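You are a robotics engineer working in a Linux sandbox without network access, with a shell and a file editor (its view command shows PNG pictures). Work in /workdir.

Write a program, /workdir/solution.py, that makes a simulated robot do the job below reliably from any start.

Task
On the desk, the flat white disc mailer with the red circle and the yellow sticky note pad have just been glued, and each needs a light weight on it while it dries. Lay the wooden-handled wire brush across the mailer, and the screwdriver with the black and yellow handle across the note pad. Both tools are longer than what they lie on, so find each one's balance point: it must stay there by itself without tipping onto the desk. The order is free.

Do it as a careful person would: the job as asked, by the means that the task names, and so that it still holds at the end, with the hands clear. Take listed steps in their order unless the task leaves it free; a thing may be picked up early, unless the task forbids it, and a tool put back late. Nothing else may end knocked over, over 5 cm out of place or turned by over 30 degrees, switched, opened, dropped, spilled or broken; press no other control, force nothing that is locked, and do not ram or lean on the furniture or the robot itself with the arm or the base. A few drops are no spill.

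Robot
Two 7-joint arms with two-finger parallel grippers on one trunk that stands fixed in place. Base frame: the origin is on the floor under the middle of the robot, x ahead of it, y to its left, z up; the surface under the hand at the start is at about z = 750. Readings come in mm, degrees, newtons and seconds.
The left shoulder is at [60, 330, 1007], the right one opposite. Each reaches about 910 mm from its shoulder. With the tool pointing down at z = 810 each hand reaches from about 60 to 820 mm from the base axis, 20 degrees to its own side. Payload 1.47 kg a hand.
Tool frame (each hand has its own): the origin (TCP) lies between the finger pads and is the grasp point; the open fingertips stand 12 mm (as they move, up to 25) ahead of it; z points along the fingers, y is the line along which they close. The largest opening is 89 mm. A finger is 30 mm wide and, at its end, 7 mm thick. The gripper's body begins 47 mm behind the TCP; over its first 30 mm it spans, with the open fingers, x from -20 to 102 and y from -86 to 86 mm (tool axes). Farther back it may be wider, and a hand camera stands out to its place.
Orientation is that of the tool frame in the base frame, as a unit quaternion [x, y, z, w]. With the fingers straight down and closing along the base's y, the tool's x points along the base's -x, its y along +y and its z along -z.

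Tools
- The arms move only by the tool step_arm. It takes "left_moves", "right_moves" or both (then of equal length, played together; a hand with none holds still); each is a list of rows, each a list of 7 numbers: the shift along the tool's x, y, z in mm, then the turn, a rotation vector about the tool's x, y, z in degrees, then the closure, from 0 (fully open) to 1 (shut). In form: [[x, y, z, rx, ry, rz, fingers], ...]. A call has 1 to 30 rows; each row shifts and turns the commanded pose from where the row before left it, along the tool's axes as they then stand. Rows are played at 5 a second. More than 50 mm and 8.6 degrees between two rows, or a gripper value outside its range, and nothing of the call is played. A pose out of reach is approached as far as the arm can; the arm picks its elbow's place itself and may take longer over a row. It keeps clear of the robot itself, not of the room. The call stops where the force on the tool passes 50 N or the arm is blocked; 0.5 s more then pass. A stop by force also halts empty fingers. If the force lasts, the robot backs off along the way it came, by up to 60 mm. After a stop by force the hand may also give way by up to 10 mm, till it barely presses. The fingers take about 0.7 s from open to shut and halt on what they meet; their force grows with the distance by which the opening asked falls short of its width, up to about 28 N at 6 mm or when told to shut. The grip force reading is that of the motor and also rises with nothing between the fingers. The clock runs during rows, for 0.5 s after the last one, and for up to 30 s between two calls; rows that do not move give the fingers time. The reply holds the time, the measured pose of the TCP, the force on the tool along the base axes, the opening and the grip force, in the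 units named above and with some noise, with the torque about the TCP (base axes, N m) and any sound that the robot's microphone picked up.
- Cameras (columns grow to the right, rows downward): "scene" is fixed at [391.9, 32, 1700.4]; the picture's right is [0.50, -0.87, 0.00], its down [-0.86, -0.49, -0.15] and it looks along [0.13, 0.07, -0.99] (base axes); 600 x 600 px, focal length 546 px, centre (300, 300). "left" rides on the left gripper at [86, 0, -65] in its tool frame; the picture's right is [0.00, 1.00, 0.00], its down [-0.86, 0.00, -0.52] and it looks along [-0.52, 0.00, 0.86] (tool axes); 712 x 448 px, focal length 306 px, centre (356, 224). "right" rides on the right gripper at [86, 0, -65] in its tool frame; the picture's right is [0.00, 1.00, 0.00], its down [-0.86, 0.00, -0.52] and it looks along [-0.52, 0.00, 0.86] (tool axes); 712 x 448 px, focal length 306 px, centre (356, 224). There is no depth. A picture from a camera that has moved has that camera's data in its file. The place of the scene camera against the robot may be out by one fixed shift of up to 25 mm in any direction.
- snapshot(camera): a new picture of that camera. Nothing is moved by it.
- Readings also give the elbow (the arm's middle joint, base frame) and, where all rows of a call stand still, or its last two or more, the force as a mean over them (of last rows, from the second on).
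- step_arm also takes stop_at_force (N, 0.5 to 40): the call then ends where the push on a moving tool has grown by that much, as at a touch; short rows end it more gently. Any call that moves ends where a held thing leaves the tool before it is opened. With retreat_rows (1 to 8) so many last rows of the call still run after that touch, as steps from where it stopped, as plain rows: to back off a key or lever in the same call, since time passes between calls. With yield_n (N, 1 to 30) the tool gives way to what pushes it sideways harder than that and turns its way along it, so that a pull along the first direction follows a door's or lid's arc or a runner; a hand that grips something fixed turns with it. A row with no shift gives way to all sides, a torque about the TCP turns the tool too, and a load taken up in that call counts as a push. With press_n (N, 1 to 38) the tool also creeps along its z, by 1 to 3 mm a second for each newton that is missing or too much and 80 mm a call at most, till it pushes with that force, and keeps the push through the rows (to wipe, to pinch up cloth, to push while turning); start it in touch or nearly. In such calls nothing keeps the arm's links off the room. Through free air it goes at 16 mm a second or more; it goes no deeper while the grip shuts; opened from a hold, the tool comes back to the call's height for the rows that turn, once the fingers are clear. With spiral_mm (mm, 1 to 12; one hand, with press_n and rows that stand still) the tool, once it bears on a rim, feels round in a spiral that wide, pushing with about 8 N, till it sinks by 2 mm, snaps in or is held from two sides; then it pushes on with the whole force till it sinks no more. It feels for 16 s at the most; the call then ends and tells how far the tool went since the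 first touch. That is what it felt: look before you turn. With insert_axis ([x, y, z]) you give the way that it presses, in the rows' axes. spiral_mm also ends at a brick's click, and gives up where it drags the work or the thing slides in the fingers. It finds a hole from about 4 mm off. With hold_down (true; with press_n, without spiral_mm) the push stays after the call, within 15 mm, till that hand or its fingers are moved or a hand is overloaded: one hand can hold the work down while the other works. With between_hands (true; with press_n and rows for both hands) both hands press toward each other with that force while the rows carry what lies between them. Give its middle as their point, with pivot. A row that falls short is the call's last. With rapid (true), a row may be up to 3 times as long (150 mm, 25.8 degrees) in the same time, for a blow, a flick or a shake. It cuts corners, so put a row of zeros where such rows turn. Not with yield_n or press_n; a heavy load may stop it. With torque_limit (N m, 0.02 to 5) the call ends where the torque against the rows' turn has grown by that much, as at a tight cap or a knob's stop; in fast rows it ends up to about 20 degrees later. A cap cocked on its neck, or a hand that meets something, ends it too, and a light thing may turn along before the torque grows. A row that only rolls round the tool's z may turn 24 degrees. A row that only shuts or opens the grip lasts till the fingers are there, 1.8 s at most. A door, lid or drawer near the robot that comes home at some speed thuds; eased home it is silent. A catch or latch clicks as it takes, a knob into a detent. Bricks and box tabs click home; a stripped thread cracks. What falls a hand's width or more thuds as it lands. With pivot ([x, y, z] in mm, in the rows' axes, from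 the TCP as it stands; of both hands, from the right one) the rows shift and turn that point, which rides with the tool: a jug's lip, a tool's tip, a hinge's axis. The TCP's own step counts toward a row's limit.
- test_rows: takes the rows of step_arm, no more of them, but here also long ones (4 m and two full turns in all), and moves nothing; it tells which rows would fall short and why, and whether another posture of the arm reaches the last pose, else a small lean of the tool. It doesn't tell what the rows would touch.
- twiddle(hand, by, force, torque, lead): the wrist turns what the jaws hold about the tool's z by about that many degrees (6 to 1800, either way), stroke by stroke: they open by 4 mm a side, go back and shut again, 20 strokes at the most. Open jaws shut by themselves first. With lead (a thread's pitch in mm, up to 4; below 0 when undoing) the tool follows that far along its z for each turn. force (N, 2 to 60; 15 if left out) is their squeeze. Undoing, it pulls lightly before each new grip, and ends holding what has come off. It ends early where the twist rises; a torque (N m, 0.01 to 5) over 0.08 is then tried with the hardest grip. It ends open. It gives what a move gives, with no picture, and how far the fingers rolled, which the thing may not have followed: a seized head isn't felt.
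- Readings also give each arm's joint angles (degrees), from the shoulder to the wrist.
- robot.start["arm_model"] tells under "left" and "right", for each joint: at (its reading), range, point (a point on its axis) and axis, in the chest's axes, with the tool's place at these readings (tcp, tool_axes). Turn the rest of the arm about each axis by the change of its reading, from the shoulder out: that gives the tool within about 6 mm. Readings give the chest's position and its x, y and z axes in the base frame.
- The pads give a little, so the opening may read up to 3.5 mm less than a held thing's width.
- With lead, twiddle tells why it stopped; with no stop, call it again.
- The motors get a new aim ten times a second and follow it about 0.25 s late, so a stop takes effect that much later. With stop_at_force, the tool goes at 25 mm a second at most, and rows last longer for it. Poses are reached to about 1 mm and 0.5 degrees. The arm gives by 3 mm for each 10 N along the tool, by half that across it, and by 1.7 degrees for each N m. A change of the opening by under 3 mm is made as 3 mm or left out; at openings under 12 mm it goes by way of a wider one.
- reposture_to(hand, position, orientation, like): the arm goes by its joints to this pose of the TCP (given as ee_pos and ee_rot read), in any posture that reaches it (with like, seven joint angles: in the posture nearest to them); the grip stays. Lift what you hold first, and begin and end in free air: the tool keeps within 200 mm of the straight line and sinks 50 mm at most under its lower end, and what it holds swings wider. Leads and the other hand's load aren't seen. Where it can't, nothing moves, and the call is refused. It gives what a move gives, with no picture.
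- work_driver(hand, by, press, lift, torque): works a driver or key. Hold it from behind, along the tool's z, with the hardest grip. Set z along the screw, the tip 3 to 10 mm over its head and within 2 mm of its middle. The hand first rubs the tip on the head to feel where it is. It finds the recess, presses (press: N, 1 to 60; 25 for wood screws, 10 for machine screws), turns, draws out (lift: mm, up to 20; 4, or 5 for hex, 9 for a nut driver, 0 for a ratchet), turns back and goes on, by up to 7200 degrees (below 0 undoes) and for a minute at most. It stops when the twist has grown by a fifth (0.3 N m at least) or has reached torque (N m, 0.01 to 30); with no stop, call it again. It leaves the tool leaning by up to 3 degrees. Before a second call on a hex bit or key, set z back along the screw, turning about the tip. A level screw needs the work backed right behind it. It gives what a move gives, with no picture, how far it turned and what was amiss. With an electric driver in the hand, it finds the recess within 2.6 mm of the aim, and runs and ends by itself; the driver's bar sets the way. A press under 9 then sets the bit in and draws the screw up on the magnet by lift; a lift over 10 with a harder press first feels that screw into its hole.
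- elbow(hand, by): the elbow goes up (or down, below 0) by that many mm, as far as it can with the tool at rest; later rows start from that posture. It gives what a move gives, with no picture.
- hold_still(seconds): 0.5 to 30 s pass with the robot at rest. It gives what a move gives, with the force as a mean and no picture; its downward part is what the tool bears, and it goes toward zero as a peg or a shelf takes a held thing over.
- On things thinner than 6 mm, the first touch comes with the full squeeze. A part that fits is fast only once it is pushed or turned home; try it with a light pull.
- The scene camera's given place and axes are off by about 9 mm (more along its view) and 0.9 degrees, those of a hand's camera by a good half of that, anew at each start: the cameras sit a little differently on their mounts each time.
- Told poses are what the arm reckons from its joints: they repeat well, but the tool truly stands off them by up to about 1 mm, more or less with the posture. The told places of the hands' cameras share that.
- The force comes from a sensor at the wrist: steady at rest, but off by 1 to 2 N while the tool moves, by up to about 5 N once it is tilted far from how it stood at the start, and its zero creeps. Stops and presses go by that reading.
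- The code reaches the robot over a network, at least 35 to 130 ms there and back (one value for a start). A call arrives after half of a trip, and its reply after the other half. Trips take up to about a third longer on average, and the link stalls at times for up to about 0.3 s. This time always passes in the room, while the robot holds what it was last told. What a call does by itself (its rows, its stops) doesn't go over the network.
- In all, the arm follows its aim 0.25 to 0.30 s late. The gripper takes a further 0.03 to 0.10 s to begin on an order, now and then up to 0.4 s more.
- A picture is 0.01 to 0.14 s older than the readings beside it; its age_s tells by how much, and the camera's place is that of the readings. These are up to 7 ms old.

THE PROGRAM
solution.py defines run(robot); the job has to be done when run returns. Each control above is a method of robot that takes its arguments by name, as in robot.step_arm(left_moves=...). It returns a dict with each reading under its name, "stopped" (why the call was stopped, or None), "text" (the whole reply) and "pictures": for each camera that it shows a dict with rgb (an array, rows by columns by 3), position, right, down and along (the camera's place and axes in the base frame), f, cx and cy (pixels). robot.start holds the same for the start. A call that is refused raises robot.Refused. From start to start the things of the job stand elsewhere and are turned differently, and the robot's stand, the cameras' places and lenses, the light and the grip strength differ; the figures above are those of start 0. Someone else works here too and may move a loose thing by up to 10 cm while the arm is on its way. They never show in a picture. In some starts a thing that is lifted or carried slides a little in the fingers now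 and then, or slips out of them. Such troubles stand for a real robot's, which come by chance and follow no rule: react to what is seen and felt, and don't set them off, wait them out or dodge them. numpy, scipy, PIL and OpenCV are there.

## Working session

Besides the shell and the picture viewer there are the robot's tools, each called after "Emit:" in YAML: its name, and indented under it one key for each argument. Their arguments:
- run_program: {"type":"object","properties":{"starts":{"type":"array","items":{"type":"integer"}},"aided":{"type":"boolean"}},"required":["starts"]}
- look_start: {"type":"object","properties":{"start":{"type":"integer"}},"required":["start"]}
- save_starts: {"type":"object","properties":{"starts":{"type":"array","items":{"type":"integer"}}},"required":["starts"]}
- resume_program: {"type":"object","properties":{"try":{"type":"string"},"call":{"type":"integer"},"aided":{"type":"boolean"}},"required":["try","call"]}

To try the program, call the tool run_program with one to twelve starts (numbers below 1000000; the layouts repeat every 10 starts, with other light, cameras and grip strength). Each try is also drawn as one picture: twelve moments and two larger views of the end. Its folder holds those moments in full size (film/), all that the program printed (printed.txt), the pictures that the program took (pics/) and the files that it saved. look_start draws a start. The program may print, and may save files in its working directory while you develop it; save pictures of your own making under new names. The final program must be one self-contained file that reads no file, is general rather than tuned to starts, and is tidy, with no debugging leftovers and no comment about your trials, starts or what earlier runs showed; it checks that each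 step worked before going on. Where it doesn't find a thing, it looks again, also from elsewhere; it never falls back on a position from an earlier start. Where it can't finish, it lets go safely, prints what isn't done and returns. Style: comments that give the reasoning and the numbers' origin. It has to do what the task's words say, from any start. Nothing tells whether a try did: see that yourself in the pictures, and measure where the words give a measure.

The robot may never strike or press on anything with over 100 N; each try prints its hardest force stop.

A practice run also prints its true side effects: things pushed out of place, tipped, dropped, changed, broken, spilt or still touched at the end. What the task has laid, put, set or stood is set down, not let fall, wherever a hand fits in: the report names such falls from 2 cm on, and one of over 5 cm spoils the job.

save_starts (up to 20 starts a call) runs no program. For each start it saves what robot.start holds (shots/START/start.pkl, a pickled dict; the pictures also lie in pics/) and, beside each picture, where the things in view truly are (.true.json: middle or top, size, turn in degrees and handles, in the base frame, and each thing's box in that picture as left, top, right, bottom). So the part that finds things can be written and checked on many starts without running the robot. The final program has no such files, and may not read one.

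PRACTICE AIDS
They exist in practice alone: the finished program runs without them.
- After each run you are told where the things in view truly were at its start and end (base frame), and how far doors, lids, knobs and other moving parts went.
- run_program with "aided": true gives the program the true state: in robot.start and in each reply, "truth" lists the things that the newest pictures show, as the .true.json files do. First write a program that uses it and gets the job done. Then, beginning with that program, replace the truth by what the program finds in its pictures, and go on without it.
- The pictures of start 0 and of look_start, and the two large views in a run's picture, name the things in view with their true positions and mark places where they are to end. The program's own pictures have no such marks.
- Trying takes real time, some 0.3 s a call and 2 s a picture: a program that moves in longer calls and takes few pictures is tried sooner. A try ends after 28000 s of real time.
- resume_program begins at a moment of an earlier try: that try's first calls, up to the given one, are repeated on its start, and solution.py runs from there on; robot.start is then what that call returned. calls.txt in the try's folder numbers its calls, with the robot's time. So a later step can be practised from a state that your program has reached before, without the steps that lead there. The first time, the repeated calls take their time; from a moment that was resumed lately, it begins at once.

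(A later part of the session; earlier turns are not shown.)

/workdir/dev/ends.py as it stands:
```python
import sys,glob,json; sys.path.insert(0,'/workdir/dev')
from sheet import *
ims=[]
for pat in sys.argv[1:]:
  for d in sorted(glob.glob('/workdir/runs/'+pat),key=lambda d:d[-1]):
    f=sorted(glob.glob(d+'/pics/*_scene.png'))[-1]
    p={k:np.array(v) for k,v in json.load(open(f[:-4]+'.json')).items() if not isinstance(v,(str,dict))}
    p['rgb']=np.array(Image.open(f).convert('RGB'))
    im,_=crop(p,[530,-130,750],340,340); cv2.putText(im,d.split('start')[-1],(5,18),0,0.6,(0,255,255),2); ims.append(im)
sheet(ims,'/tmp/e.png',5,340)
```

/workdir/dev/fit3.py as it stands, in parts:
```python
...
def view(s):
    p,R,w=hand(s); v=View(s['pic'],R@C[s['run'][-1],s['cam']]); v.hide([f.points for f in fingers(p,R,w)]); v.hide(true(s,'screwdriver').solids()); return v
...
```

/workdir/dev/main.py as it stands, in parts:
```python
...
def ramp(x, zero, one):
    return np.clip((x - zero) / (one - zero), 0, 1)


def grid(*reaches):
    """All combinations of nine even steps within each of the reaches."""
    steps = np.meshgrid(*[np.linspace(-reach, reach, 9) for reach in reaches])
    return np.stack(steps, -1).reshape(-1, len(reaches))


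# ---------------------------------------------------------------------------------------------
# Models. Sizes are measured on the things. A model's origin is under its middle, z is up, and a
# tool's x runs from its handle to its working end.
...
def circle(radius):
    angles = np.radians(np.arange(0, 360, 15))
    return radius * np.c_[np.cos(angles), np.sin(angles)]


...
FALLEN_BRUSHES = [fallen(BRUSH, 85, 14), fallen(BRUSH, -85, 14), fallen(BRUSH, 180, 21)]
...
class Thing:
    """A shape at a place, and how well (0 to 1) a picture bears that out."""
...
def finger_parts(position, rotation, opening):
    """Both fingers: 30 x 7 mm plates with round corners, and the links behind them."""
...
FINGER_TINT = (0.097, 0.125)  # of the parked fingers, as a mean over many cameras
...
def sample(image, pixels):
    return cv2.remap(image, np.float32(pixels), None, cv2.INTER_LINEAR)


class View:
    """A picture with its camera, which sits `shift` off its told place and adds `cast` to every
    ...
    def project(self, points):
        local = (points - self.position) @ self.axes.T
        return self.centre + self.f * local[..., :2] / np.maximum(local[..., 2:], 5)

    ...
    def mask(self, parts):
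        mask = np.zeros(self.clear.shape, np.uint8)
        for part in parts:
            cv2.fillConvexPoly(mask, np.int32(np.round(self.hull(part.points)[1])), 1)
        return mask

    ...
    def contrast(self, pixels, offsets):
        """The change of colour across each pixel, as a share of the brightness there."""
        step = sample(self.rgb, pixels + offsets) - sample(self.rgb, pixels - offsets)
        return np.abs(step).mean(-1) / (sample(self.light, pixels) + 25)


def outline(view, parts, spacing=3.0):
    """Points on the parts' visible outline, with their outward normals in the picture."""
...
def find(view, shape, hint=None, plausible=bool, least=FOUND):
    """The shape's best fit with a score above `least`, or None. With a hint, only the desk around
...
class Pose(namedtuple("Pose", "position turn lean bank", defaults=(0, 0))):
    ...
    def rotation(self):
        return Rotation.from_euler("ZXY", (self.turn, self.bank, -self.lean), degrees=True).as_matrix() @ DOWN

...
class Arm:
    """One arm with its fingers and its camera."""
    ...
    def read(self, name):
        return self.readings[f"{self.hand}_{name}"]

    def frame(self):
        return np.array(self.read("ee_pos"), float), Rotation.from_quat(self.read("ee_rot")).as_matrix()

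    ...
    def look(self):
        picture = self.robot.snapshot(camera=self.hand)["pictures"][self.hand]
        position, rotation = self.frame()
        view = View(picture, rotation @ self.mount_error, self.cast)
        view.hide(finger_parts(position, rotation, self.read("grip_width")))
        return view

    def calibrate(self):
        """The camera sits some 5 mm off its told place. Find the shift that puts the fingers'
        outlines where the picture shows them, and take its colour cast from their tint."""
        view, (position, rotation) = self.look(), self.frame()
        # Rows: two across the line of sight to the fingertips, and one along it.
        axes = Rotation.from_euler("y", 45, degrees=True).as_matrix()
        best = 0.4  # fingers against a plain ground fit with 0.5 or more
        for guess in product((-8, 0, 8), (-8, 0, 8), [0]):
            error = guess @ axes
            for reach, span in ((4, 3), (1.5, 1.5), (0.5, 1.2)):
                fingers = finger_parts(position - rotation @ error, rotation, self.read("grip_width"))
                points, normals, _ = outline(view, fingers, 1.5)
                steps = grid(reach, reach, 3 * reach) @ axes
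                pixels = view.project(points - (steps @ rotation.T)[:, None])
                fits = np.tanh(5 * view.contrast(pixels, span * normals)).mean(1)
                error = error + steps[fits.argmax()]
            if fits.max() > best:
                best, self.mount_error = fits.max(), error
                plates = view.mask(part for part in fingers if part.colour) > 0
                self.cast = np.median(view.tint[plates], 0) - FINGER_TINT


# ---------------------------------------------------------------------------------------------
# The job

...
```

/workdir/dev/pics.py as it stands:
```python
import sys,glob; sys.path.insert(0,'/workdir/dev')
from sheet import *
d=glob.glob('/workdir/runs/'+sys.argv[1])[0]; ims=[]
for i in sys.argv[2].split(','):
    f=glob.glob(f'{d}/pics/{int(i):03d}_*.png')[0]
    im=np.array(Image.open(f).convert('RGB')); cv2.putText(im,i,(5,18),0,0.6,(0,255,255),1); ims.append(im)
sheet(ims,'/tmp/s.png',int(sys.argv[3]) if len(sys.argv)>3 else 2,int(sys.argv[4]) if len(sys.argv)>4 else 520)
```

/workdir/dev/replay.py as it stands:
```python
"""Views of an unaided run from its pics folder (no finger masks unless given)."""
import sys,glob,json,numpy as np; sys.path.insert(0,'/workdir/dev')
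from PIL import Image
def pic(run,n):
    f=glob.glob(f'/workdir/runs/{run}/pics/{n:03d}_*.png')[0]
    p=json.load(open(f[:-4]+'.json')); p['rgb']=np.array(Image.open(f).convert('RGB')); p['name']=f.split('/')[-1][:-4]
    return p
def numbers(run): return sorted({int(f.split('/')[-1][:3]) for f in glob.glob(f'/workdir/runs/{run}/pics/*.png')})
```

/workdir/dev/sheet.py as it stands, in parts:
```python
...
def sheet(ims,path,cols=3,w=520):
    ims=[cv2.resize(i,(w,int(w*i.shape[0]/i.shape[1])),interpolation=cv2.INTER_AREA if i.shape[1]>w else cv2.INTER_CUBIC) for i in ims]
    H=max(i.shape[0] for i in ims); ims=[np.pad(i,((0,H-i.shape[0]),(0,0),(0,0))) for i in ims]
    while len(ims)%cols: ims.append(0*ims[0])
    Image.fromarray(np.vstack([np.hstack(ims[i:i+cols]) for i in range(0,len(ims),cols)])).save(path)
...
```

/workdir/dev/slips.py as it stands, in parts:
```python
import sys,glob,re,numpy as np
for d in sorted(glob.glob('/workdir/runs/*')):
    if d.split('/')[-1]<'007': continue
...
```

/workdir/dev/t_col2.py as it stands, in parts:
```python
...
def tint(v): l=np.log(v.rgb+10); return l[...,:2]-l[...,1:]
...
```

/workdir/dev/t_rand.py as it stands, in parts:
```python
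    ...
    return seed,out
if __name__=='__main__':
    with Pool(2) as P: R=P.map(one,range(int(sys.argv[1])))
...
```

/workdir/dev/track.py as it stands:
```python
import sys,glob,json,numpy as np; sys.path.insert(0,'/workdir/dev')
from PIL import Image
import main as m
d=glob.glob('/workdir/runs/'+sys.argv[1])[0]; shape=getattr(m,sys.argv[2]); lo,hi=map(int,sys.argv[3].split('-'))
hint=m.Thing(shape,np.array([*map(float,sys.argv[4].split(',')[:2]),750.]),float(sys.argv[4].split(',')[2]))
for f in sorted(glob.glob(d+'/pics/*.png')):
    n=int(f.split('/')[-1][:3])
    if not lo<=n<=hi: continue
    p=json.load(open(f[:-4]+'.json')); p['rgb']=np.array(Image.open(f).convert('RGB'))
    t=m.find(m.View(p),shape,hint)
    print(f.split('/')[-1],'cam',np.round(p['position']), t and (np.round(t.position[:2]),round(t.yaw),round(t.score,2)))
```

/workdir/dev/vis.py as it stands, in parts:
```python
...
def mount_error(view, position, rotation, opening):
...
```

View /tmp/s.png

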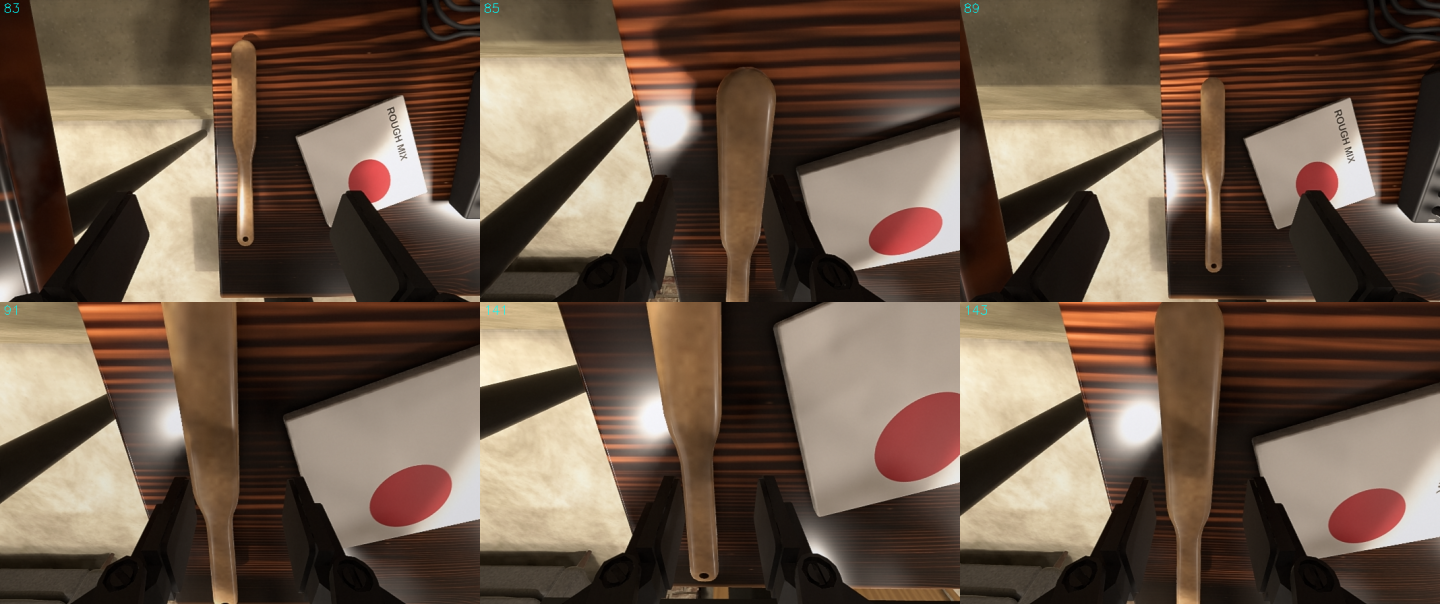

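Emit:
save_starts:
  starts: [930218]

```text
shots/930218: start.pkl, pics/000_scene.true.json, pics/000_right.true.json, pics/000_left.true.json
```

```bash
cd /workdir && ls dev | tr '\n' ' '; cat dev/data.py | head -40; cat >> dev/replay.py <<'E'
import pickle
from scipy.spatial.transform import Rotation
def mount(start,hand):
    S=pickle.load(open(f'/workdir/shots/{start}/start.pkl','rb')); p=S['pictures'][hand]
    R=Rotation.from_quat(S[hand+'_ee_rot']).as_matrix(); A=np.array([p[k] for k in('right','down','along')])
    return (np.array(p['position'])-S[hand+'_ee_pos'])@R, A@R
def tcp(p,mt):
    A=np.array([p[k] for k in('right','down','along')]); R=Rotation.from_matrix(A.T@mt[1]).as_matrix()
    return np.array(p['position'])-R@mt[0],R
class Fake:
    def __init__(s,p,mt,hand,w=88.7):
        pos,R=tcp(p,mt); s.p=p; s.hand=hand
        s.start={hand+'_ee_pos':pos,hand+'_ee_rot':Rotation.from_matrix(R).as_quat(),hand+'_grip_width':w}
    def snapshot(s,camera): return {'pictures':{camera:s.p}}
E
python3 - <<'E'
import sys; sys.path.insert(0,'/workdir/dev')
from replay import *; import main as m, cv2; from sheet import sheet
R='032_start930218'; mt=mount(930218,'left'); print(np.round(mt[0],1),np.round(mt[1],3))
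ims=[]
for n in (0,3,80,83,89,95,110):
    p=pic(R,n) 
    if 'left' not in p['name']:
        f=f'/workdir/runs/{R}/pics/000_left'; p=json.load(open(f+'.json')); p['rgb']=np.array(Image.open(f+'.png').convert('RGB'))
    a=m.Arm(Fake(p,mt,'left'),'left'); a.calibrate(); print(n,np.round(a.mount_error,1),np.round(a.cast,3),p['f'])
    if n==3: err=a.mount_error; cast=a.cast
hint=m.Thing(m.BRUSH,np.array([577.,125,750]),1)
for n in (89,91,95,110,113,115,119,121,139,141,143,146,148):
    p=pic(R,n); high=p['position'][2]>1000
    a=m.Arm(Fake(p,mt,'left',88.7 if high else 42),'left'); a.mount_error,a.cast=err,cast
    t=m.find(a.look(),m.BRUSH,hint); print(n,'tcp',np.round(a.frame()[0]),np.round(t.position[:2],1),round(t.yaw,1),round(t.score,2),'up' if t.shape is m.BRUSH else m.FALLEN_BRUSHES.index(t.shape))
E
```

```text
base.py build.sh cal.pkl cal_003_start3.pkl cal_003_start7.pkl cal_003_start8.pkl cal_004_start7.pkl calib.py carry.py data.py digest.py ed.py ends.py fit1.py fit2.py fit3.py main.py main_v1.py main_v2.py main_v3.py main_v3b.py main_v4.py main_v5.py main_v6.py main_v7.py pics.py replay.py sheet.py show.py slips.py t_col.py t_col2.py t_curl.py t_curlfit.py t_fallen.py t_find.py t_fing.py t_follow.py t_follow2.py t_moved.py t_plan.py t_rand.py t_sag.py t_scene.py track.py views.py vis.py weak.py wrap.py x_blindmove.py x_moved.py x_multi.py x_probe.py x_slip.py x_stuck.py import pickle,json,glob,os,numpy as np
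NAMES={'screwdriver':'flat screwdriver','pad':'sticky note pad','brush':'wire brush','mailer':'disc mailer'}
def starts(ids=None):
    for d in sorted(glob.glob('/workdir/shots/*'),key=lambda d:int(os.path.basename(d))):
        i=int(os.path.basename(d))
        if ids is not None and i not in ids: continue
        s=pickle.load(open(d+'/start.pkl','rb')); T={}
        for c in('scene','left','right'):
            for t in json.load(open(f'{d}/pics/000_{c}.true.json'))['things']: T[t['name']]=t
        for c in('scene','left','right'):
            yield dict(id=f'{i}{c[0]}',tag='start',cam=c,pic=s['pictures'][c],truth=T,state=s)
def runs(pat):
    for d in sorted(glob.glob(f'/workdir/runs/{pat}/shots.pkl')):
        for i,s in enumerate(pickle.load(open(d,'rb'))):
            s['run']=d.split('/')[-2]; s['id']=s['run']+f':{i}'; yield s
[ 86.7   1.1 -65.8] [[-0.002  1.    -0.001]
 [-0.856 -0.002 -0.516]
 [-0.516  0.     0.856]]
0 [  9.6 -11.8  -5.2] [ 0.057 -0.003] 306.0
3 [-12.8  -0.8  11.6] [ 0.01  -0.012] 306.0
80 [-12.9  -0.6   9.9] [ 0.042 -0.001] 306.0
83 [ 6.9  9.2 -3.7] [0.098 0.022] 306.0
89 [14.  12.  -7.2] [0.098 0.026] 306.0
95 [ 5.5  9.  -3.5] [0.092 0.034] 306.0
110 [12.9 12.  -7.8] [0.092 0.037] 306.0
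89 tcp [616. 145. 970.] [575.5 128. ] 1.0 0.57 up
91 tcp [605. 114. 829.] [569.1 128.8] 1.2 0.63 up
95 tcp [570. 113. 970.] [575.2 128.1] 1.1 0.57 up
110 tcp [574. 133. 969.] [576.7 127.3] 1.0 0.57 up
113 tcp [611. 115. 829.] [572.4 127.9] 1.2 0.64 up
115 tcp [601. 121. 829.] [573.9 127.8] 1.2 0.65 up
119 tcp [578. 114. 970.] [576.6 127.1] 1.0 0.54 up
121 tcp [610. 118. 829.] [573.7 127.8] 1.2 0.64 up
139 tcp [573. 132. 971.] [576.9 126.6] 1.0 0.57 up
141 tcp [552. 114. 829.] [573.2 127.6] 1.1 0.61 up
143 tcp [620. 122. 829.] [573.7 127.4] 1.1 0.63 up
146 tcp [549. 115. 829.] [574.7 127.6] 1.1 0.6 up
148 tcp [627. 122. 829.] [573.2 127.1] 1.1 0.6 up
```

```bash
cd /workdir && cat dev/build.sh; cat runs/032_start930218/pics/000_left.json; echo; cat shots/930218/pics/000_left.json; echo; echo "GOES = 4" > dev/x_few.py; sh dev/build.sh dev/x_few.py; cat dev/wrap.py | head -60
```

```text
cat /workdir/dev/main.py /workdir/dev/wrap.py $1 > /workdir/solution.py
{"position": [358.5, 128.6, 1068.3], "right": [0.0016, 1.0, 0.001], "down": [0.8554, -0.002, 0.518], "along": [0.518, 0.0001, -0.8554], "f": 306.0, "cx": 356.0, "cy": 224.0, "age_s": 0.12}
{"position": [358.5, 128.6, 1068.3], "right": [0.0016, 1.0, 0.001], "down": [0.8554, -0.002, 0.518], "along": [0.518, 0.0001, -0.8554], "f": 306.0, "cx": 356.0, "cy": 224.0, "age_s": 0.12}


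# ======================= development logging =======================
import pickle as _pk, time as _tm, sys as _sys
_LOG=open('log.txt','w'); _T={}; _SHOTS=[]
_N={'screwdriver':'flat screwdriver','note pad':'sticky note pad','wire brush':'wire brush','disc mailer':'disc mailer'}
def _log(*a): print(*a,file=_LOG); _LOG.flush()
def _fmt(t):
    if t is None: return 'None'
    s=f'{t.shape.name}{"*" if t.shape in FALLEN_BRUSHES else ""} {t.position.round(1)} {t.yaw:.1f} s={t.score:.2f}'
    u=_T.get(_N.get(t.shape.name))
    if u: s+=f' ERR {((t.position-u["centre"])@rot_z(u["yaw"]))[:2].round(1)} {wrap(t.yaw-u["yaw"]):.1f} tilt {u["tilt"]}'
    return s
class _Proxy:
    def __init__(s,r): s.r=r; s.start=r.start; s.Refused=r.Refused; s.last=r.start; s.note(r.start)
    def note(s,rep):
        if 'left_ee_pos' in rep: s.last=rep
        t=rep.get('truth') or []
        for x in (t['things'] if isinstance(t,dict) else t):
            o=_T.get(x['name'])
            if o and x['name'] in _N.values() and (np.linalg.norm(np.subtract(o['centre'],x['centre']))>2.5 or o['tilt']!=x['tilt']):
                hs=[h for h in SIDES if s.last[h+'_grip_width']<36]; rel=''
                if hs: rel=' inhand '+str(((np.array(x['centre'])-s.last[hs[0]+'_ee_pos'])@Rotation.from_quat(s.last[hs[0]+'_ee_rot']).as_matrix()).round(1))
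                _log('# TRUTH',x['name'],o['centre'],o['yaw'],'->',x['centre'],x['yaw'],'tilt',x['tilt'],rel)
            _T[x['name']]=x
    def __getattr__(s,n):
        def call(**k):
            rep=getattr(s.r,n)(**k); s.note(rep); f=_sys._getframe(1); st=[]
            while f and f.f_code.co_name not in('work','run'): st.append(f.f_code.co_name); f=f.f_back
            tag='/'.join(x for x in st[::-1] if x not in('lay','play','attempt','g','review','<genexpr>','<listcomp>'))
            if n=='snapshot':
                _log('  snap',len(_SHOTS),k['camera'],tag)
                _SHOTS.append(dict(tag=tag,cam=k['camera'],pic=rep['pictures'][k['camera']],truth=dict(_T),state={a:v for a,v in s.last.items() if a.startswith(('left','right'))}))
            else:
                h=k.get('hand') or ('left' if 'left_moves' in k else 'right'); r=rep
                _log('   ',r['t'],h[0],tag,r[h+'_ee_pos'],'F',r[h+'_wrist_force'],'w',r[h+'_grip_width'],np.round(r[h+'_joint angles']).astype(int).tolist(),(r['stopped'] or '')[:110])
            return rep
        return call
def _spy(owner,name,fmt):
    f=getattr(owner,name) if owner else globals()[name]
    def g(*a,**k):
        t=_tm.process_time(); r=f(*a,**k); _log('#',name,fmt(r,*a),f'({_tm.process_time()-t:.1f}s)'); return r
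    setattr(owner,name,g) if owner else globals().__setitem__(name,g)
_spy(None,'find',lambda r,v,s,*a:_fmt(r) if r else s.name+' None')
_spy(None,'choose',lambda r,*a:f'{tuple(r[0])} -> {r[1].position.round()} {wrap(r[1].yaw):.0f}'+(f' slant {slant_on_pad(r[1],a[1]):.0f}' if a[1].shape is PAD else ''))
_spy(Worker,'find_curl',lambda r,*a:_fmt(r))
_spy(SlideWatch,'update',lambda r,w,v:f'{w.sag:.1f} {w.drop:.0f}')
_spy(None,'lies_well',lambda r,t,b:f'{r} {b.local(t.balance_point()).round(1)}')
_spy(Arm,'calibrate',lambda r,a:f'measure_mount {a.hand} {a.mount_error.round(1)} cast {np.round(a.cast,3)}')
_run=run
def run(robot):
    try: _run(_Proxy(robot))
    finally: _pk.dump(_SHOTS,open('shots.pkl','wb'))
```

Emit:
run_program:
  starts: [930218]
  aided: true

```text
start 930218: the program ran to its end; ended at 172 s after 113 calls; force stops 0; side effects: none; picture: runs/034_start930218/film.png
truly, at the start (base frame, mm): flat screwdriver middle [405.0, -58.0, 765.0], turned -82.0 degrees; sticky note pad middle [387.0, -350.0, 753.0], turned 23.0 degrees; wire brush middle [616.0, 156.0, 770.0], turned 0.0 degrees; disc mailer middle [588.0, -15.0, 756.0], turned -158.0 degrees; audio mixer computer bass knob middle [583.0, -294.0, 794.0], turned to 135.0 degrees (shut 0.0, open 270.0); audio mixer computer treble knob middle [609.0, -294.0, 797.0], turned to 135.0 degrees (shut 0.0, open 270.0); mixer computer plug middle [684.0, -294.0, 832.0], turned -90.0 degrees; mixer output plug middle [684.0, -337.0, 832.0], turned -90.0 degrees; audio mixer computer pan knob middle [558.0, -294.0, 791.0], turned to 135.0 degrees (shut 0.0, open 270.0); audio mixer computer gain knob middle [634.0, -294.0, 800.0], turned to 135.0 degrees (shut 0.0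, open 270.0); audio mixer phantom key middle [632.0, -337.0, 796.0], slid to -0.0 (shut 0.0, open 3.0); audio mixer deck bass knob middle [583.0, -256.0, 794.0], turned to 135.0 degrees (shut 0.0, open 270.0); audio mixer deck treble knob middle [609.0, -256.0, 797.0], turned to 135.0 degrees (shut 0.0, open 270.0); mixer deck plug middle [684.0, -256.0, 832.0], turned -90.0 degrees; audio mixer computer level knob middle [533.0, -294.0, 788.0], turned to 135.0 degrees (shut 0.0, open 270.0); audio mixer main fader middle [559.0, -372.0, 792.0], slid to 30.0 (shut 0.0, open 60.0)
truly, at the end (base frame, mm): flat screwdriver middle [369.0, -349.0, 771.0], turned -143.0 degrees; sticky note pad middle [387.0, -350.0, 753.0], turned 23.0 degrees; wire brush middle [556.0, -15.0, 782.0], turned 0.0 degrees; disc mailer middle [588.0, -15.0, 756.0], turned -158.0 degrees; audio mixer main fader middle [559.0, -372.0, 792.0], slid to 30.0 (shut 0.0, open 60.0); audio mixer computer level knob middle [533.0, -294.0, 788.0], turned to 135.0 degrees (shut 0.0, open 270.0); audio mixer computer pan knob middle [558.0, -294.0, 791.0], turned to 135.0 degrees (shut 0.0, open 270.0); audio mixer deck level knob middle [533.0, -256.0, 788.0], turned to 0.0 degrees (shut 0.0, open 270.0); audio mixer computer bass knob middle [583.0, -294.0, 794.0], turned to 135.0 degrees (shut 0.0, open 270.0); audio mixer deck pan knob middle [558.0, -256.0, 791.0], turned to 135.0 degrees (shut 0.0, open 270.0)
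truly, parts that move: audio mixer computer bass knob turns from 0 (shut) to 270 (open) degrees: 135 at the start, 135 to 135 on the way, 135 at the end; audio mixer computer treble knob turns from 0 (shut) to 270 (open) degrees: 135 at the start, 135 to 135 on the way, 135 at the end; audio mixer computer pan knob turns from 0 (shut) to 270 (open) degrees: 135 at the start, 135 to 135 on the way, 135 at the end; audio mixer computer gain knob turns from 0 (shut) to 270 (open) degrees: 135 at the start, 135 to 135 on the way, 135 at the end; audio mixer phantom key slides from 0 (shut) to 3 (open) mm: -0 at the start, -0 to -0 on the way, -0 at the end; audio mixer deck bass knob turns from 0 (shut) to 270 (open) degrees: 135 at the start, 135 to 135 on the way, 135 at the end; audio mixer deck treble knob turns from 0 (shut) to 270 (open) degrees: 135 at the start, 135 to 135 on the way, 135 at the end; audio mixer computer level knob turns from 0 (shut) to 270 (open) degrees: 135 at the start, 135 to 135 on the way, 135 at the end
Done: the screwdriver across the note pad.
Done: the wire brush across the disc mailer.
```

```bash
cd /workdir && wc runs/033_start930218/log.txt; grep -v -E "step_arm|reposture" runs/033_start930218/log.txt | cut -c1-170 | head -8; echo ...; grep -E "brush|Setback" runs/033_start930218/log.txt | cut -c1-170 | head -44
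```

```text
...wc: runs/033_start930218/log.txt: No such file or directory
grep: runs/033_start930218/log.txt: No such file or directory
grep: runs/033_start930218/log.txt: No such file or directory
```

```bash
cd /workdir && cp dev/main.py solution.py; L=runs/034_start930218/log.txt; grep -E "calibrate" $L | cut -c1-170; grep -E "find |choose|TRUTH wire" $L | cut -c1-150 | head -24; python3 - <<'E'
import sys,pickle; sys.path.insert(0,'/workdir/dev')
from replay import *; import main as m
S=pickle.load(open('/workdir/runs/034_start930218/shots.pkl','rb'))[0]
p=pic('034_start930218',3); mt=mount(930218,'left')
print(S['pic']['position'],p['position'],np.abs(S['pic']['rgb'].astype(int)-p['rgb']).mean(), S['state']['left_ee_pos'],tcp(p,mt)[0],S['state']['left_grip_width'])
p=pic('032_start930218',3)
for w in (88.0,88.3,88.5,88.6,88.7,88.8,88.9,89,89.3):
    a=m.Arm(Fake(p,mt,'left',w),'left'); a.calibrate(); print(w,np.round(a.mount_error,1),np.round(a.cast,3))
E
```

```text
  snap 0 left take_bearings/prepare/calibrate/look
# calibrate measure_mount left [-11.3   1.   11.5] cast [ 0.01 -0.01] (0.4s)
  snap 1 right take_bearings/prepare/calibrate/look
# calibrate measure_mount right [ 1.7 -5.1 -8.4] cast [-0.009  0.003] (0.5s)
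# find mixer [ 660.2 -290.6  750. ] -0.1 s=0.42 (0.9s)
# find mixer [ 657.8 -280.2  750. ] -0.7 s=0.43 (0.7s)
# find screwdriver [400.5 -55.2 750. ] -82.5 s=0.50 ERR [-3.4 -4.1] -0.5 tilt 0 (1.5s)
# find wire brush [615.4 161.5 750. ] -0.2 s=0.66 ERR [-0.6  5.5] -0.2 tilt 0 (1.4s)
# find disc mailer [589.7 -14.  750. ] -158.4 s=0.68 ERR [-2.  -0.3] -0.4 tilt 0 (1.6s)
# find note pad [ 381.9 -357.3  750. ] 22.4 s=0.60 ERR [-7.6 -4.7] -0.6 tilt 0 (0.6s)
# choose ('right', -42, 33, 0, 180, 0, 29) -> [ 362. -355.  756.] -143 slant 15 (0.4s)
# find note pad [ 389.8 -353.5  750. ] 22.3 s=0.66 ERR [ 1.2 -4.3] -0.7 tilt 0 (0.7s)
# find note pad [ 388.7 -352.4  750. ] 22.3 s=0.50 ERR [ 0.6 -2.9] -0.7 tilt 0 (0.7s)
# find screwdriver [404.2 -55.6 750. ] -83.7 s=0.52 ERR [-2.5 -0.5] -1.7 tilt 0 (0.8s)
# choose ('right', -42, 33, 0, 180, 0, 29) -> [ 369. -350.  756.] -143 slant 15 (0.1s)
# find screwdriver [448.4 -97.3 750. ] -87.5 s=0.48 ERR [-0.8 -3.5] -0.5 tilt 22 (0.9s)
# find screwdriver [451.2 -96.5 750. ] -87.3 s=0.48 ERR [-1.5 -0.7] -0.3 tilt 22 (1.3s)
# choose ('right', -42, 33, 0, 180, 0, 29) -> [ 369. -350.  756.] -143 slant 15 (0.2s)
# find screwdriver [451.9 -98.1 750. ] -86.5 s=0.41 ERR [ 0.1 -0.1] 0.5 tilt 22 (1.3s)
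# choose ('right', -42, 33, 0, 180, 0, 29) -> [ 369. -350.  756.] -143 slant 15 (0.2s)
# find note pad None (0.5s)
# find note pad None (0.6s)
# find note pad None (0.5s)
# find note pad None (0.5s)
# find note pad None (0.5s)
# find note pad None (0.5s)
# find note pad None (0.6s)
# find note pad None (0.6s)
[ 322.2  377.3 1145.9] [322.2, 377.3, 1145.9] 0.0 [279.4, 450.5, 1080.0] [ 279.85324     452.887379   1080.08123327] 88.7
88.0 [14.6 13.  -8.2] [-0.008 -0.032]
88.3 [14.8 13.  -8.5] [-0.008 -0.032]
88.5 [14.9 13.  -8.9] [-0.008 -0.032]
88.6 [15.1 13.  -8.8] [-0.008 -0.032]
88.7 [-12.8  -0.8  11.6] [ 0.01  -0.012]
88.8 [-12.8  -0.8  11.6] [ 0.01  -0.012]
88.9 [-12.8  -0.8  11. ] [ 0.01  -0.012]
89 [-12.6  -0.8  11.3] [ 0.01  -0.012]
89.3 [-12.4  -0.8  11. ] [ 0.01  -0.012]
```

```bash
cd /workdir; python3 - <<'E'
import sys,pickle; sys.path.insert(0,'/workdir/dev')
from replay import *; import main as m, cv2; from sheet import sheet
A=pickle.load(open('/workdir/runs/034_start930218/shots.pkl','rb'))
ims=[]
for S,errs in ((A[0],[(0,0,0),(-11.3,1,11.5),(15,13,-9)]),(A[1],[(0,0,0),(1.7,-5.1,-8.4)])):
    h=S['cam']; pos=np.array(S['state'][h+'_ee_pos']); R=Rotation.from_quat(S['state'][h+'_ee_rot']).as_matrix()
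    v=m.View(S['pic']); im=np.uint8(255*(S['pic']['rgb']/255.)**0.6).copy()
    for e,c in zip(errs,((0,255,255),(0,255,0),(255,0,0))):
        pts,_,_=m.outline(v,m.finger_parts(pos-R@e,R,88.7),1.5)
        for q in v.project(pts): cv2.circle(im,(int(q[0]),int(q[1])),1,c,-1)
    ims.append(im[180:,60:660])
sheet(ims,'/tmp/s.png',2,800)
for S in A[:3]+[s for s in A if s['cam']=='left'][1:4]+[s for s in A if s['cam']=='right'][1:4]:
    h=S['cam']
    if h=='scene': continue
    pos=np.array(S['state'][h+'_ee_pos']); R=Rotation.from_quat(S['state'][h+'_ee_rot']).as_matrix()
    print(h,S['tag'][-25:],np.round((S['pic']['position']-pos)@R,1),S['pic'].get('age_s'))
E
```

```text
left gs/prepare/calibrate/look [ 85.1  -0.3 -65.5] 0.136
right gs/prepare/calibrate/look [ 84.7   0.2 -64.7] 0.116
left inspect/look_down/look [ 85.3  -1.1 -66. ] 0.135
left inspect/look_down/look [ 86.1  -1.5 -65.6] 0.109
left reach_for/look [ 85.8  -1.4 -65.8] 0.129
right gs/inspect/look_down/look [ 85.9   1.5 -65. ] 0.12
right inspect/look_down/look [ 85.9   1.7 -64.8] 0.113
right find_curl/look [ 85.9   1.9 -64.9] 0.11
```

View /tmp/s.png

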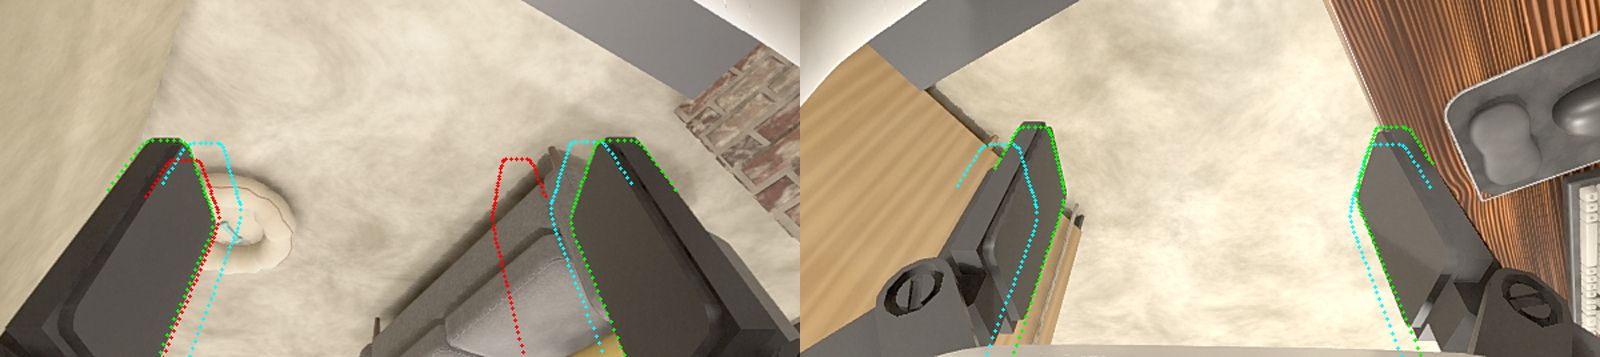

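```bash
cd /workdir && nproc && cat > dev/t_cal.py <<'E'
"""Margins of finger-calibration scores, by exhaustive search, on all runs' parked pictures."""
import sys,os,pickle; sys.path.insert(0,'/workdir/dev')
from replay import *; import main as m, cv2
from multiprocessing import Pool
NOM=(np.array([86.,0,-65]),np.array([[0,1,0],[-0.856,0,-0.517],[-0.517,0,0.856]]))
def load(f):
    p=json.load(open(f[:-4]+'.json')); p['rgb']=np.array(Image.open(f).convert('RGB')); return p
def cases():
    seen={}
    for d in sorted(glob.glob('/workdir/runs/*')):
        for h,n in(('left',3),('right',7)):
            f=f'{d}/pics/{n:03d}_{h}.png'
            if os.path.exists(f) and abs(json.load(open(f[:-4]+'.json'))['position'][2]-1145)<15: seen[d.split('start')[1]+h[0]]=(d,h,f)
    return list(seen.items())
AX=Rotation.from_euler("y",45,degrees=True).as_matrix()
def one(c):
    cv2.setNumThreads(1)
    key,(d,h,f)=c; p=load(f); v=m.View(p); v0=m.View(load(f'{d}/pics/000_{h}.png')); pos,R=tcp(p,NOM)
    more=[m.View(q) for q in map(load,sorted(glob.glob(f'{d}/pics/*_{h}.png'))[2:]) if q['position'][2]>1000][:5]
    out={k:[] for k in('cur','dark','two','ref','signed','along')}; E=[]
    for z in range(-26,27,2):
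        pts,nm,_=m.outline(v,m.finger_parts(pos-R@(np.array([0,0,z])@AX),R,88.7),1.5)
        g=np.array([(a,b,z) for a in np.arange(-14,14.1,.5) for b in np.arange(-14,14.1,.5)]); E.append(g)
        px=v.project(pts-((g@AX)@R.T)[:,None])
        ed=lambda w:np.tanh(5*w.contrast(px,1.5*nm))
        e=ed(v); inner=m.sample(v.rgb[...,1],px-4*nm); outer=m.sample(v.rgb[...,1],px+4*nm)
        out['cur'].append(e.mean(1)); out['dark'].append((e-m.ramp(inner,70,130)).mean(1))
        e0=ed(v0); out['two'].append((e+e0).mean(1)/2); out['ref'].append((e+e0+sum(ed(w) for w in more)).mean(1)/(2+len(more)))
        L=np.log(v.rgb[...,1]+10); s=np.tanh(3*(m.sample(L,px+1.5*nm)-m.sample(L,px-1.5*nm)))
        out['signed'].append(s.mean(1)); out['along'].append((s-m.ramp(inner,70,130)).mean(1))
    E=np.vstack(E); out={k:np.concatenate(x) for k,x in out.items()}; ref=E[(out['ref']+out['along']).argmax()]
    near=(np.abs(E-ref)<=(3,3,8)).all(1)
    return key,ref,{k:(x[near].max(),x[near].max()-x[~near].max()) for k,x in out.items()}
if __name__=='__main__':
    res=Pool(os.cpu_count()).map(one,cases()); pickle.dump(res,open('/workdir/dev/cal_ref.pkl','wb'))
    refs=np.array([r[1] for r in res]); print(len(res),'sd',refs.std(0).round(1),'max',np.abs(refs).max(0))
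    for k in res[0][2]:
        s=sorted((round(float(r[2][k][1]),2),r[0]) for r in res); print(k,'least score %.2f'%min(r[2][k][0] for r in res),'best wrong %.2f'%max(r[2][k][0]-r[2][k][1] for r in res),s[:4],'median',s[len(s)//2][0])
E
time python3 dev/t_cal.py
```

```text
2
99 sd [3.4 3.  3.2] max [ 8.5 11.  10. ]
cur least score 0.40 best wrong 0.64 [(-0.12, '32r'), (-0.08, '4r'), (-0.05, '16r'), (-0.04, '374652r')] median 0.14
dark least score 0.39 best wrong 0.50 [(0.01, '103l'), (0.01, '13l'), (0.02, '32r'), (0.03, '930218r')] median 0.26
two least score 0.41 best wrong 0.61 [(-0.03, '32r'), (-0.01, '108l'), (0.0, '100l'), (-0.0, '1l')] median 0.11
ref least score 0.39 best wrong 0.52 [(-0.0, '1l'), (0.01, '100l'), (0.02, '32r'), (0.02, '374652r')] median 0.12
signed least score 0.40 best wrong 0.58 [(-0.06, '32r'), (0.01, '16r'), (0.03, '116r'), (0.05, '112r')] median 0.22
along least score 0.40 best wrong 0.49 [(0.02, '930218r'), (0.03, '103l'), (0.04, '13l'), (0.07, '32r')] median 0.31
real	6m10.524s
user	11m28.681s
sys	0m18.733s
```

```bash
cd /workdir && python3 - <<'E'
import sys,pickle; sys.path.insert(0,'/workdir/dev')
from t_cal import *; from sheet import sheet
res={r[0]:r for r in pickle.load(open('dev/cal_ref.pkl','rb'))}; C=dict(cases())
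ims=[]
for k in ('930218l','930218r','103l','13l','32r','374652r'):
    r=res[k]; print(k,r[1],{a:np.round(b,2).tolist() for a,b in r[2].items() if a in('cur','along')})
    p=load(C[k][2]); v=m.View(p); pos,R=tcp(p,NOM); im=np.uint8(255*(p['rgb']/255.)**0.6).copy()
    pts,_,_=m.outline(v,m.finger_parts(pos-R@(r[1]@AX),R,88.7),1.5)
    for q in v.project(pts): cv2.circle(im,(int(q[0]),int(q[1])),1,(0,255,0),-1)
    im=im[240:,100:620].copy(); cv2.putText(im,k,(200,20),0,0.6,(255,0,0),2); ims.append(im)
sheet(ims,'/tmp/s.png',3,520)
print(sorted((round(float(r[2]['along'][0]),2),k) for k,r in res.items())[:10])
E
```

```text
930218l [-1.   0.5  8. ] {'cur': [0.699999988079071, 0.20999999344348907], 'along': [0.7400000095367432, 0.3499999940395355]}
930218r [-7. -5. -4.] {'cur': [0.6700000166893005, 0.10000000149011612], 'along': [0.5199999809265137, 0.019999999552965164]}
103l [-2.  2.  4.] {'cur': [0.550000011920929, 0.07000000029802322], 'along': [0.4399999976158142, 0.029999999329447746]}
13l [-4.5 -1.   4. ] {'cur': [0.6100000143051147, 0.10999999940395355], 'along': [0.49000000953674316, 0.03999999910593033]}
32r [ 3.5 -1.5 10. ] {'cur': [0.4000000059604645, -0.11999999731779099], 'along': [0.4000000059604645, 0.07000000029802322]}
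374652r [ 6.5 -3.5  6. ] {'cur': [0.47999998927116394, -0.03999999910593033], 'along': [0.5, 0.20000000298023224]}
[(0.4, '32r'), (0.44, '103l'), (0.48, '108l'), (0.48, '116r'), (0.49, '13l'), (0.5, '16r'), (0.5, '374652r'), (0.51, '61795r'), (0.52, '930218r'), (0.54, '109l')]
```

View /tmp/s.png

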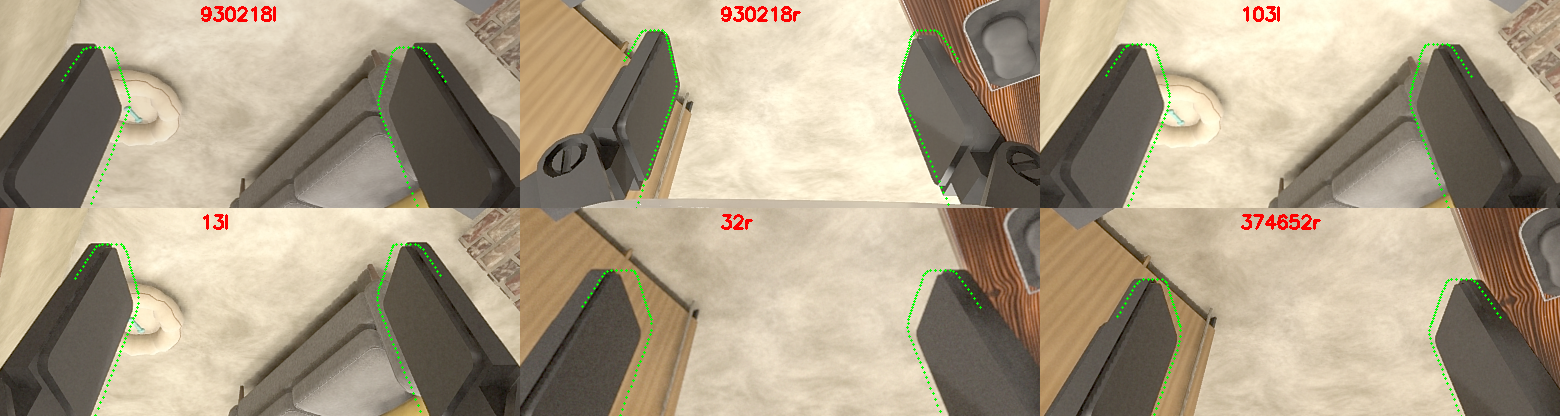

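```bash
cd /workdir && python3 - <<'E'
s=open('dev/t_cal.py').read()
a=s.index("def one(c):"); b=s.index("if __name__")
s=s[:a]+'''def one(c):
    cv2.setNumThreads(1)
    key,(d,h,f)=c; p=load(f); v=m.View(p); v0=m.View(load(f'{d}/pics/000_{h}.png')); pos,R=tcp(p,NOM)
    out={k:[] for k in('cur','signed','s+dark70','s+dark100','s+start','s+dark100+start','s+even')}; E=[]
    L=np.log(v.rgb[...,1]+10)
    for z in range(-30,31,3):
        pts,nm,_=m.outline(v,m.finger_parts(pos-R@(np.array([0,0,z])@AX),R,88.7),1.5)
        g=np.array([(a,b,0) for a in np.arange(-15,15.1,.75) for b in np.arange(-15,15.1,.75)]); E.append(g+(0,0,z))
        px=v.project(pts-((g@AX)@R.T)[:,None])
        ed=lambda w:np.tanh(5*w.contrast(px,2*nm)).mean(1)
        inner=m.sample(v.rgb[...,1],px-4*nm); e0=ed(v0); li=m.sample(L,px-2*nm)
        s=np.tanh(3*(m.sample(L,px+2*nm)-li)).mean(1); d1=m.ramp(inner,100,150).mean(1)
        for k,x in zip(out,(ed(v),s,s-m.ramp(inner,70,130).mean(1),s-d1,s+e0/2,s-d1+e0/2,s-li.std(1)/2)): out[k].append(x)
    E=np.vstack(E); out={k:np.concatenate(x) for k,x in out.items()}; ref=E[out['s+dark100+start'].argmax()]
    near=(np.abs(E-ref)<=(4,4,10)).all(1)
    return key,ref,{k:(x[near].max(),x[near].max()-x[~near].max()) for k,x in out.items()}
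'''+s[b:]
open('dev/t_cal.py','w').write(s)
E
time python3 dev/t_cal.py
```

```text
99 sd [3.4 3.  6.3] max [ 8.25 10.5  18.  ]
cur least score 0.55 best wrong 0.69 [(-0.01, '21r'), (0.02, '374652r'), (0.02, '59264r'), (0.05, '596874r')] median 0.19
signed least score 0.54 best wrong 0.61 [(0.12, '374652r'), (0.13, '15r'), (0.13, '59264r'), (0.13, '596874r')] median 0.28
s+dark70 least score 0.54 best wrong 0.47 [(0.19, '33872l'), (0.23, '113r'), (0.23, '596874r'), (0.23, '930218l')] median 0.36
s+dark100 least score 0.54 best wrong 0.49 [(0.18, '374652r'), (0.19, '33872l'), (0.22, '15r'), (0.22, '485763r')] median 0.35
s+start least score 0.76 best wrong 0.87 [(0.17, '374652r'), (0.18, '113r'), (0.18, '59264r'), (0.19, '13r')] median 0.35
s+dark100+start least score 0.73 best wrong 0.69 [(0.22, '374652r'), (0.27, '33872l'), (0.27, '59264r'), (0.29, '113r')] median 0.46
s+even least score -0.28 best wrong 0.37 [(-0.46, '374652r'), (-0.37, '15r'), (-0.36, '12r'), (-0.35, '59264r')] median -0.04
real	1m19.260s
user	2m16.313s
sys	0m10.650s
```

```bash
cd /workdir && python3 - <<'E'
p='dev/main.py'; s=open(p).read()
a=s.index("    def calibrate(self):"); b=s.index("# ---------------------------------------------------------------------------------------------\n# The job")
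s=s[:a]+'''    def calibrate(self):
        """The camera sits off its told place by some 3 mm across its view and 6 along it. Within
        about five times that, find the shift that puts the fingers' outlines where the picture
        shows them, and take the camera's colour cast from their tint."""
        view, (position, rotation) = self.look(), self.frame()
        # Rows: two across the line of sight to the fingertips, and one along it.
        axes = Rotation.from_euler("y", 45, degrees=True).as_matrix()
        best = 0.35  # the fingers fit with 0.5 or more
        for guess in product((-8, 0, 8), (-8, 0, 8), (-16, 0, 16)):
            error = guess @ axes
            for reach, span in ((4, 3), (1.5, 2), (0.5, 1.5)):
                fingers = finger_parts(position - rotation @ error, rotation, self.read("grip_width"))
                points, normals, _ = outline(view, fingers, 1.5)
                steps = grid(reach, reach, 2 * reach) @ axes
                pixels = view.project(points - (steps @ rotation.T)[:, None])
                fits = view.silhouette(pixels, normals, span).mean(1)
                error = error + steps[fits.argmax()]
            if fits.max() > best:
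                best, self.mount_error = fits.max(), error
                plates = view.mask(part for part in fingers if part.colour) > 0
                self.cast = np.median(view.tint[plates], 0) - FINGER_TINT


'''+s[b:]
old='''        return np.abs(step).mean(-1) / (sample(self.light, pixels) + 25)
'''
assert s.count(old)==1
s=s.replace(old,old+'''
    def silhouette(self, pixels, normals, span):
        """How much each pixel lies on the outline of something black before a lighter ground. An
        edge with more than a finger's brightness (about 70) inside it counts against that."""
        inner, outer, deep = (sample(self.rgb[..., 1], pixels + side * normals) for side in (-span, span, -4))
        return np.tanh(3 * np.log((outer + 10) / (inner + 10))) - ramp(deep, 70, 130)
''')
open(p,'w').write(s)
E
cat > dev/t_cal2.py <<'E'
"""Arm.calibrate against the exhaustive reference, under reading errors and other exposures."""
import sys,time,importlib; sys.path.insert(0,'/workdir/dev')
from t_cal import *
M=importlib.import_module(sys.argv[1]); REF={r[0]:r[1] for r in pickle.load(open('/workdir/dev/cal_ref.pkl','rb'))}
def one(c):
    cv2.setNumThreads(1); key,(d,h,f)=c; out=[]
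    for w,gain in ((88.7,1),(88.5,0.7),(88.9,1.35)):
        p=load(f); p['rgb']=np.uint8(np.clip(p['rgb']*float(gain),0,255)); a=M.Arm(Fake(p,NOM,h,w),h); t=time.process_time(); a.calibrate(); t=time.process_time()-t
        v=m.View(p); pos,R=a.frame(); pts,nm,_=m.outline(v,m.finger_parts(pos-R@a.mount_error,R,w),1.5)
        e=a.mount_error@AX.T-REF[key]; out.append((key,gain,float(np.abs(e[:2]).max()),float(abs(e[2])),float(v.silhouette(v.project(pts[None]),nm,1.5).mean()),t))
    return out
res=sum(Pool(2).map(one,cases()),[])
for g in (1,0.7,1.35):
    r=[x for x in res if x[1]==g]
    print('gain',g,'worst across',sorted((round(x[2],1),x[0]) for x in r)[-3:],'along',sorted((round(x[3],1),x[0]) for x in r)[-3:],'least fit',sorted(round(x[4],2) for x in r)[:3],'s %.1f'%np.mean([x[5] for x in r]))
E
echo new; python3 dev/t_cal2.py main; echo old; python3 dev/t_cal2.py main_v7
```

```text
new
gain 1 worst across [(0.8, '107r'), (0.8, '109r'), (1.0, '11l')] along [(1.7, '3r'), (1.8, '107l'), (1.8, '11l')] least fit [0.6, 0.67, 0.68] s 1.2
gain 0.7 worst across [(0.6, '485763r'), (0.9, '107r'), (1.0, '11l')] along [(1.8, '7l'), (2.0, '11l'), (2.2, '3r')] least fit [0.6, 0.67, 0.67] s 1.2
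gain 1.35 worst across [(0.8, '109r'), (0.8, '84937r'), (1.0, '11l')] along [(1.8, '263541r'), (1.8, '32l'), (1.8, '59264r')] least fit [0.61, 0.63, 0.67] s 1.2
old
gain 1 worst across [(8.2, '59264r'), (10.9, '32r'), (13.0, '33872l')] along [(21.4, '59264r'), (25.9, '32r'), (35.6, '33872l')] least fit [0.19, 0.22, 0.3] s 0.5
gain 0.7 worst across [(8.4, '12r'), (10.9, '32r'), (13.0, '33872l')] along [(21.0, '59264r'), (25.5, '32r'), (35.2, '33872l')] least fit [0.29, 0.36, 0.4] s 0.5
gain 1.35 worst across [(2.5, '33872l'), (8.2, '59264r'), (11.0, '32r')] along [(4.1, '33872l'), (21.8, '59264r'), (25.9, '32r')] least fit [0.08, 0.13, 0.16] s 0.4
```

```bash
cd /workdir && sed -i 's/        best = 0.35  # the fingers fit with 0.5 or more/        best = 0.45  # the fingers fit with 0.6 or more, other edges hardly as well as this/' dev/main.py && grep -n "best = 0.45" dev/main.py && awk 'length>112 {print FNR": "length}' dev/main.py; cp dev/main.py dev/main_v8.py; cp dev/main.py solution.py
```

```text
857:        best = 0.45  # the fingers fit with 0.6 or more, other edges hardly as well as this
```

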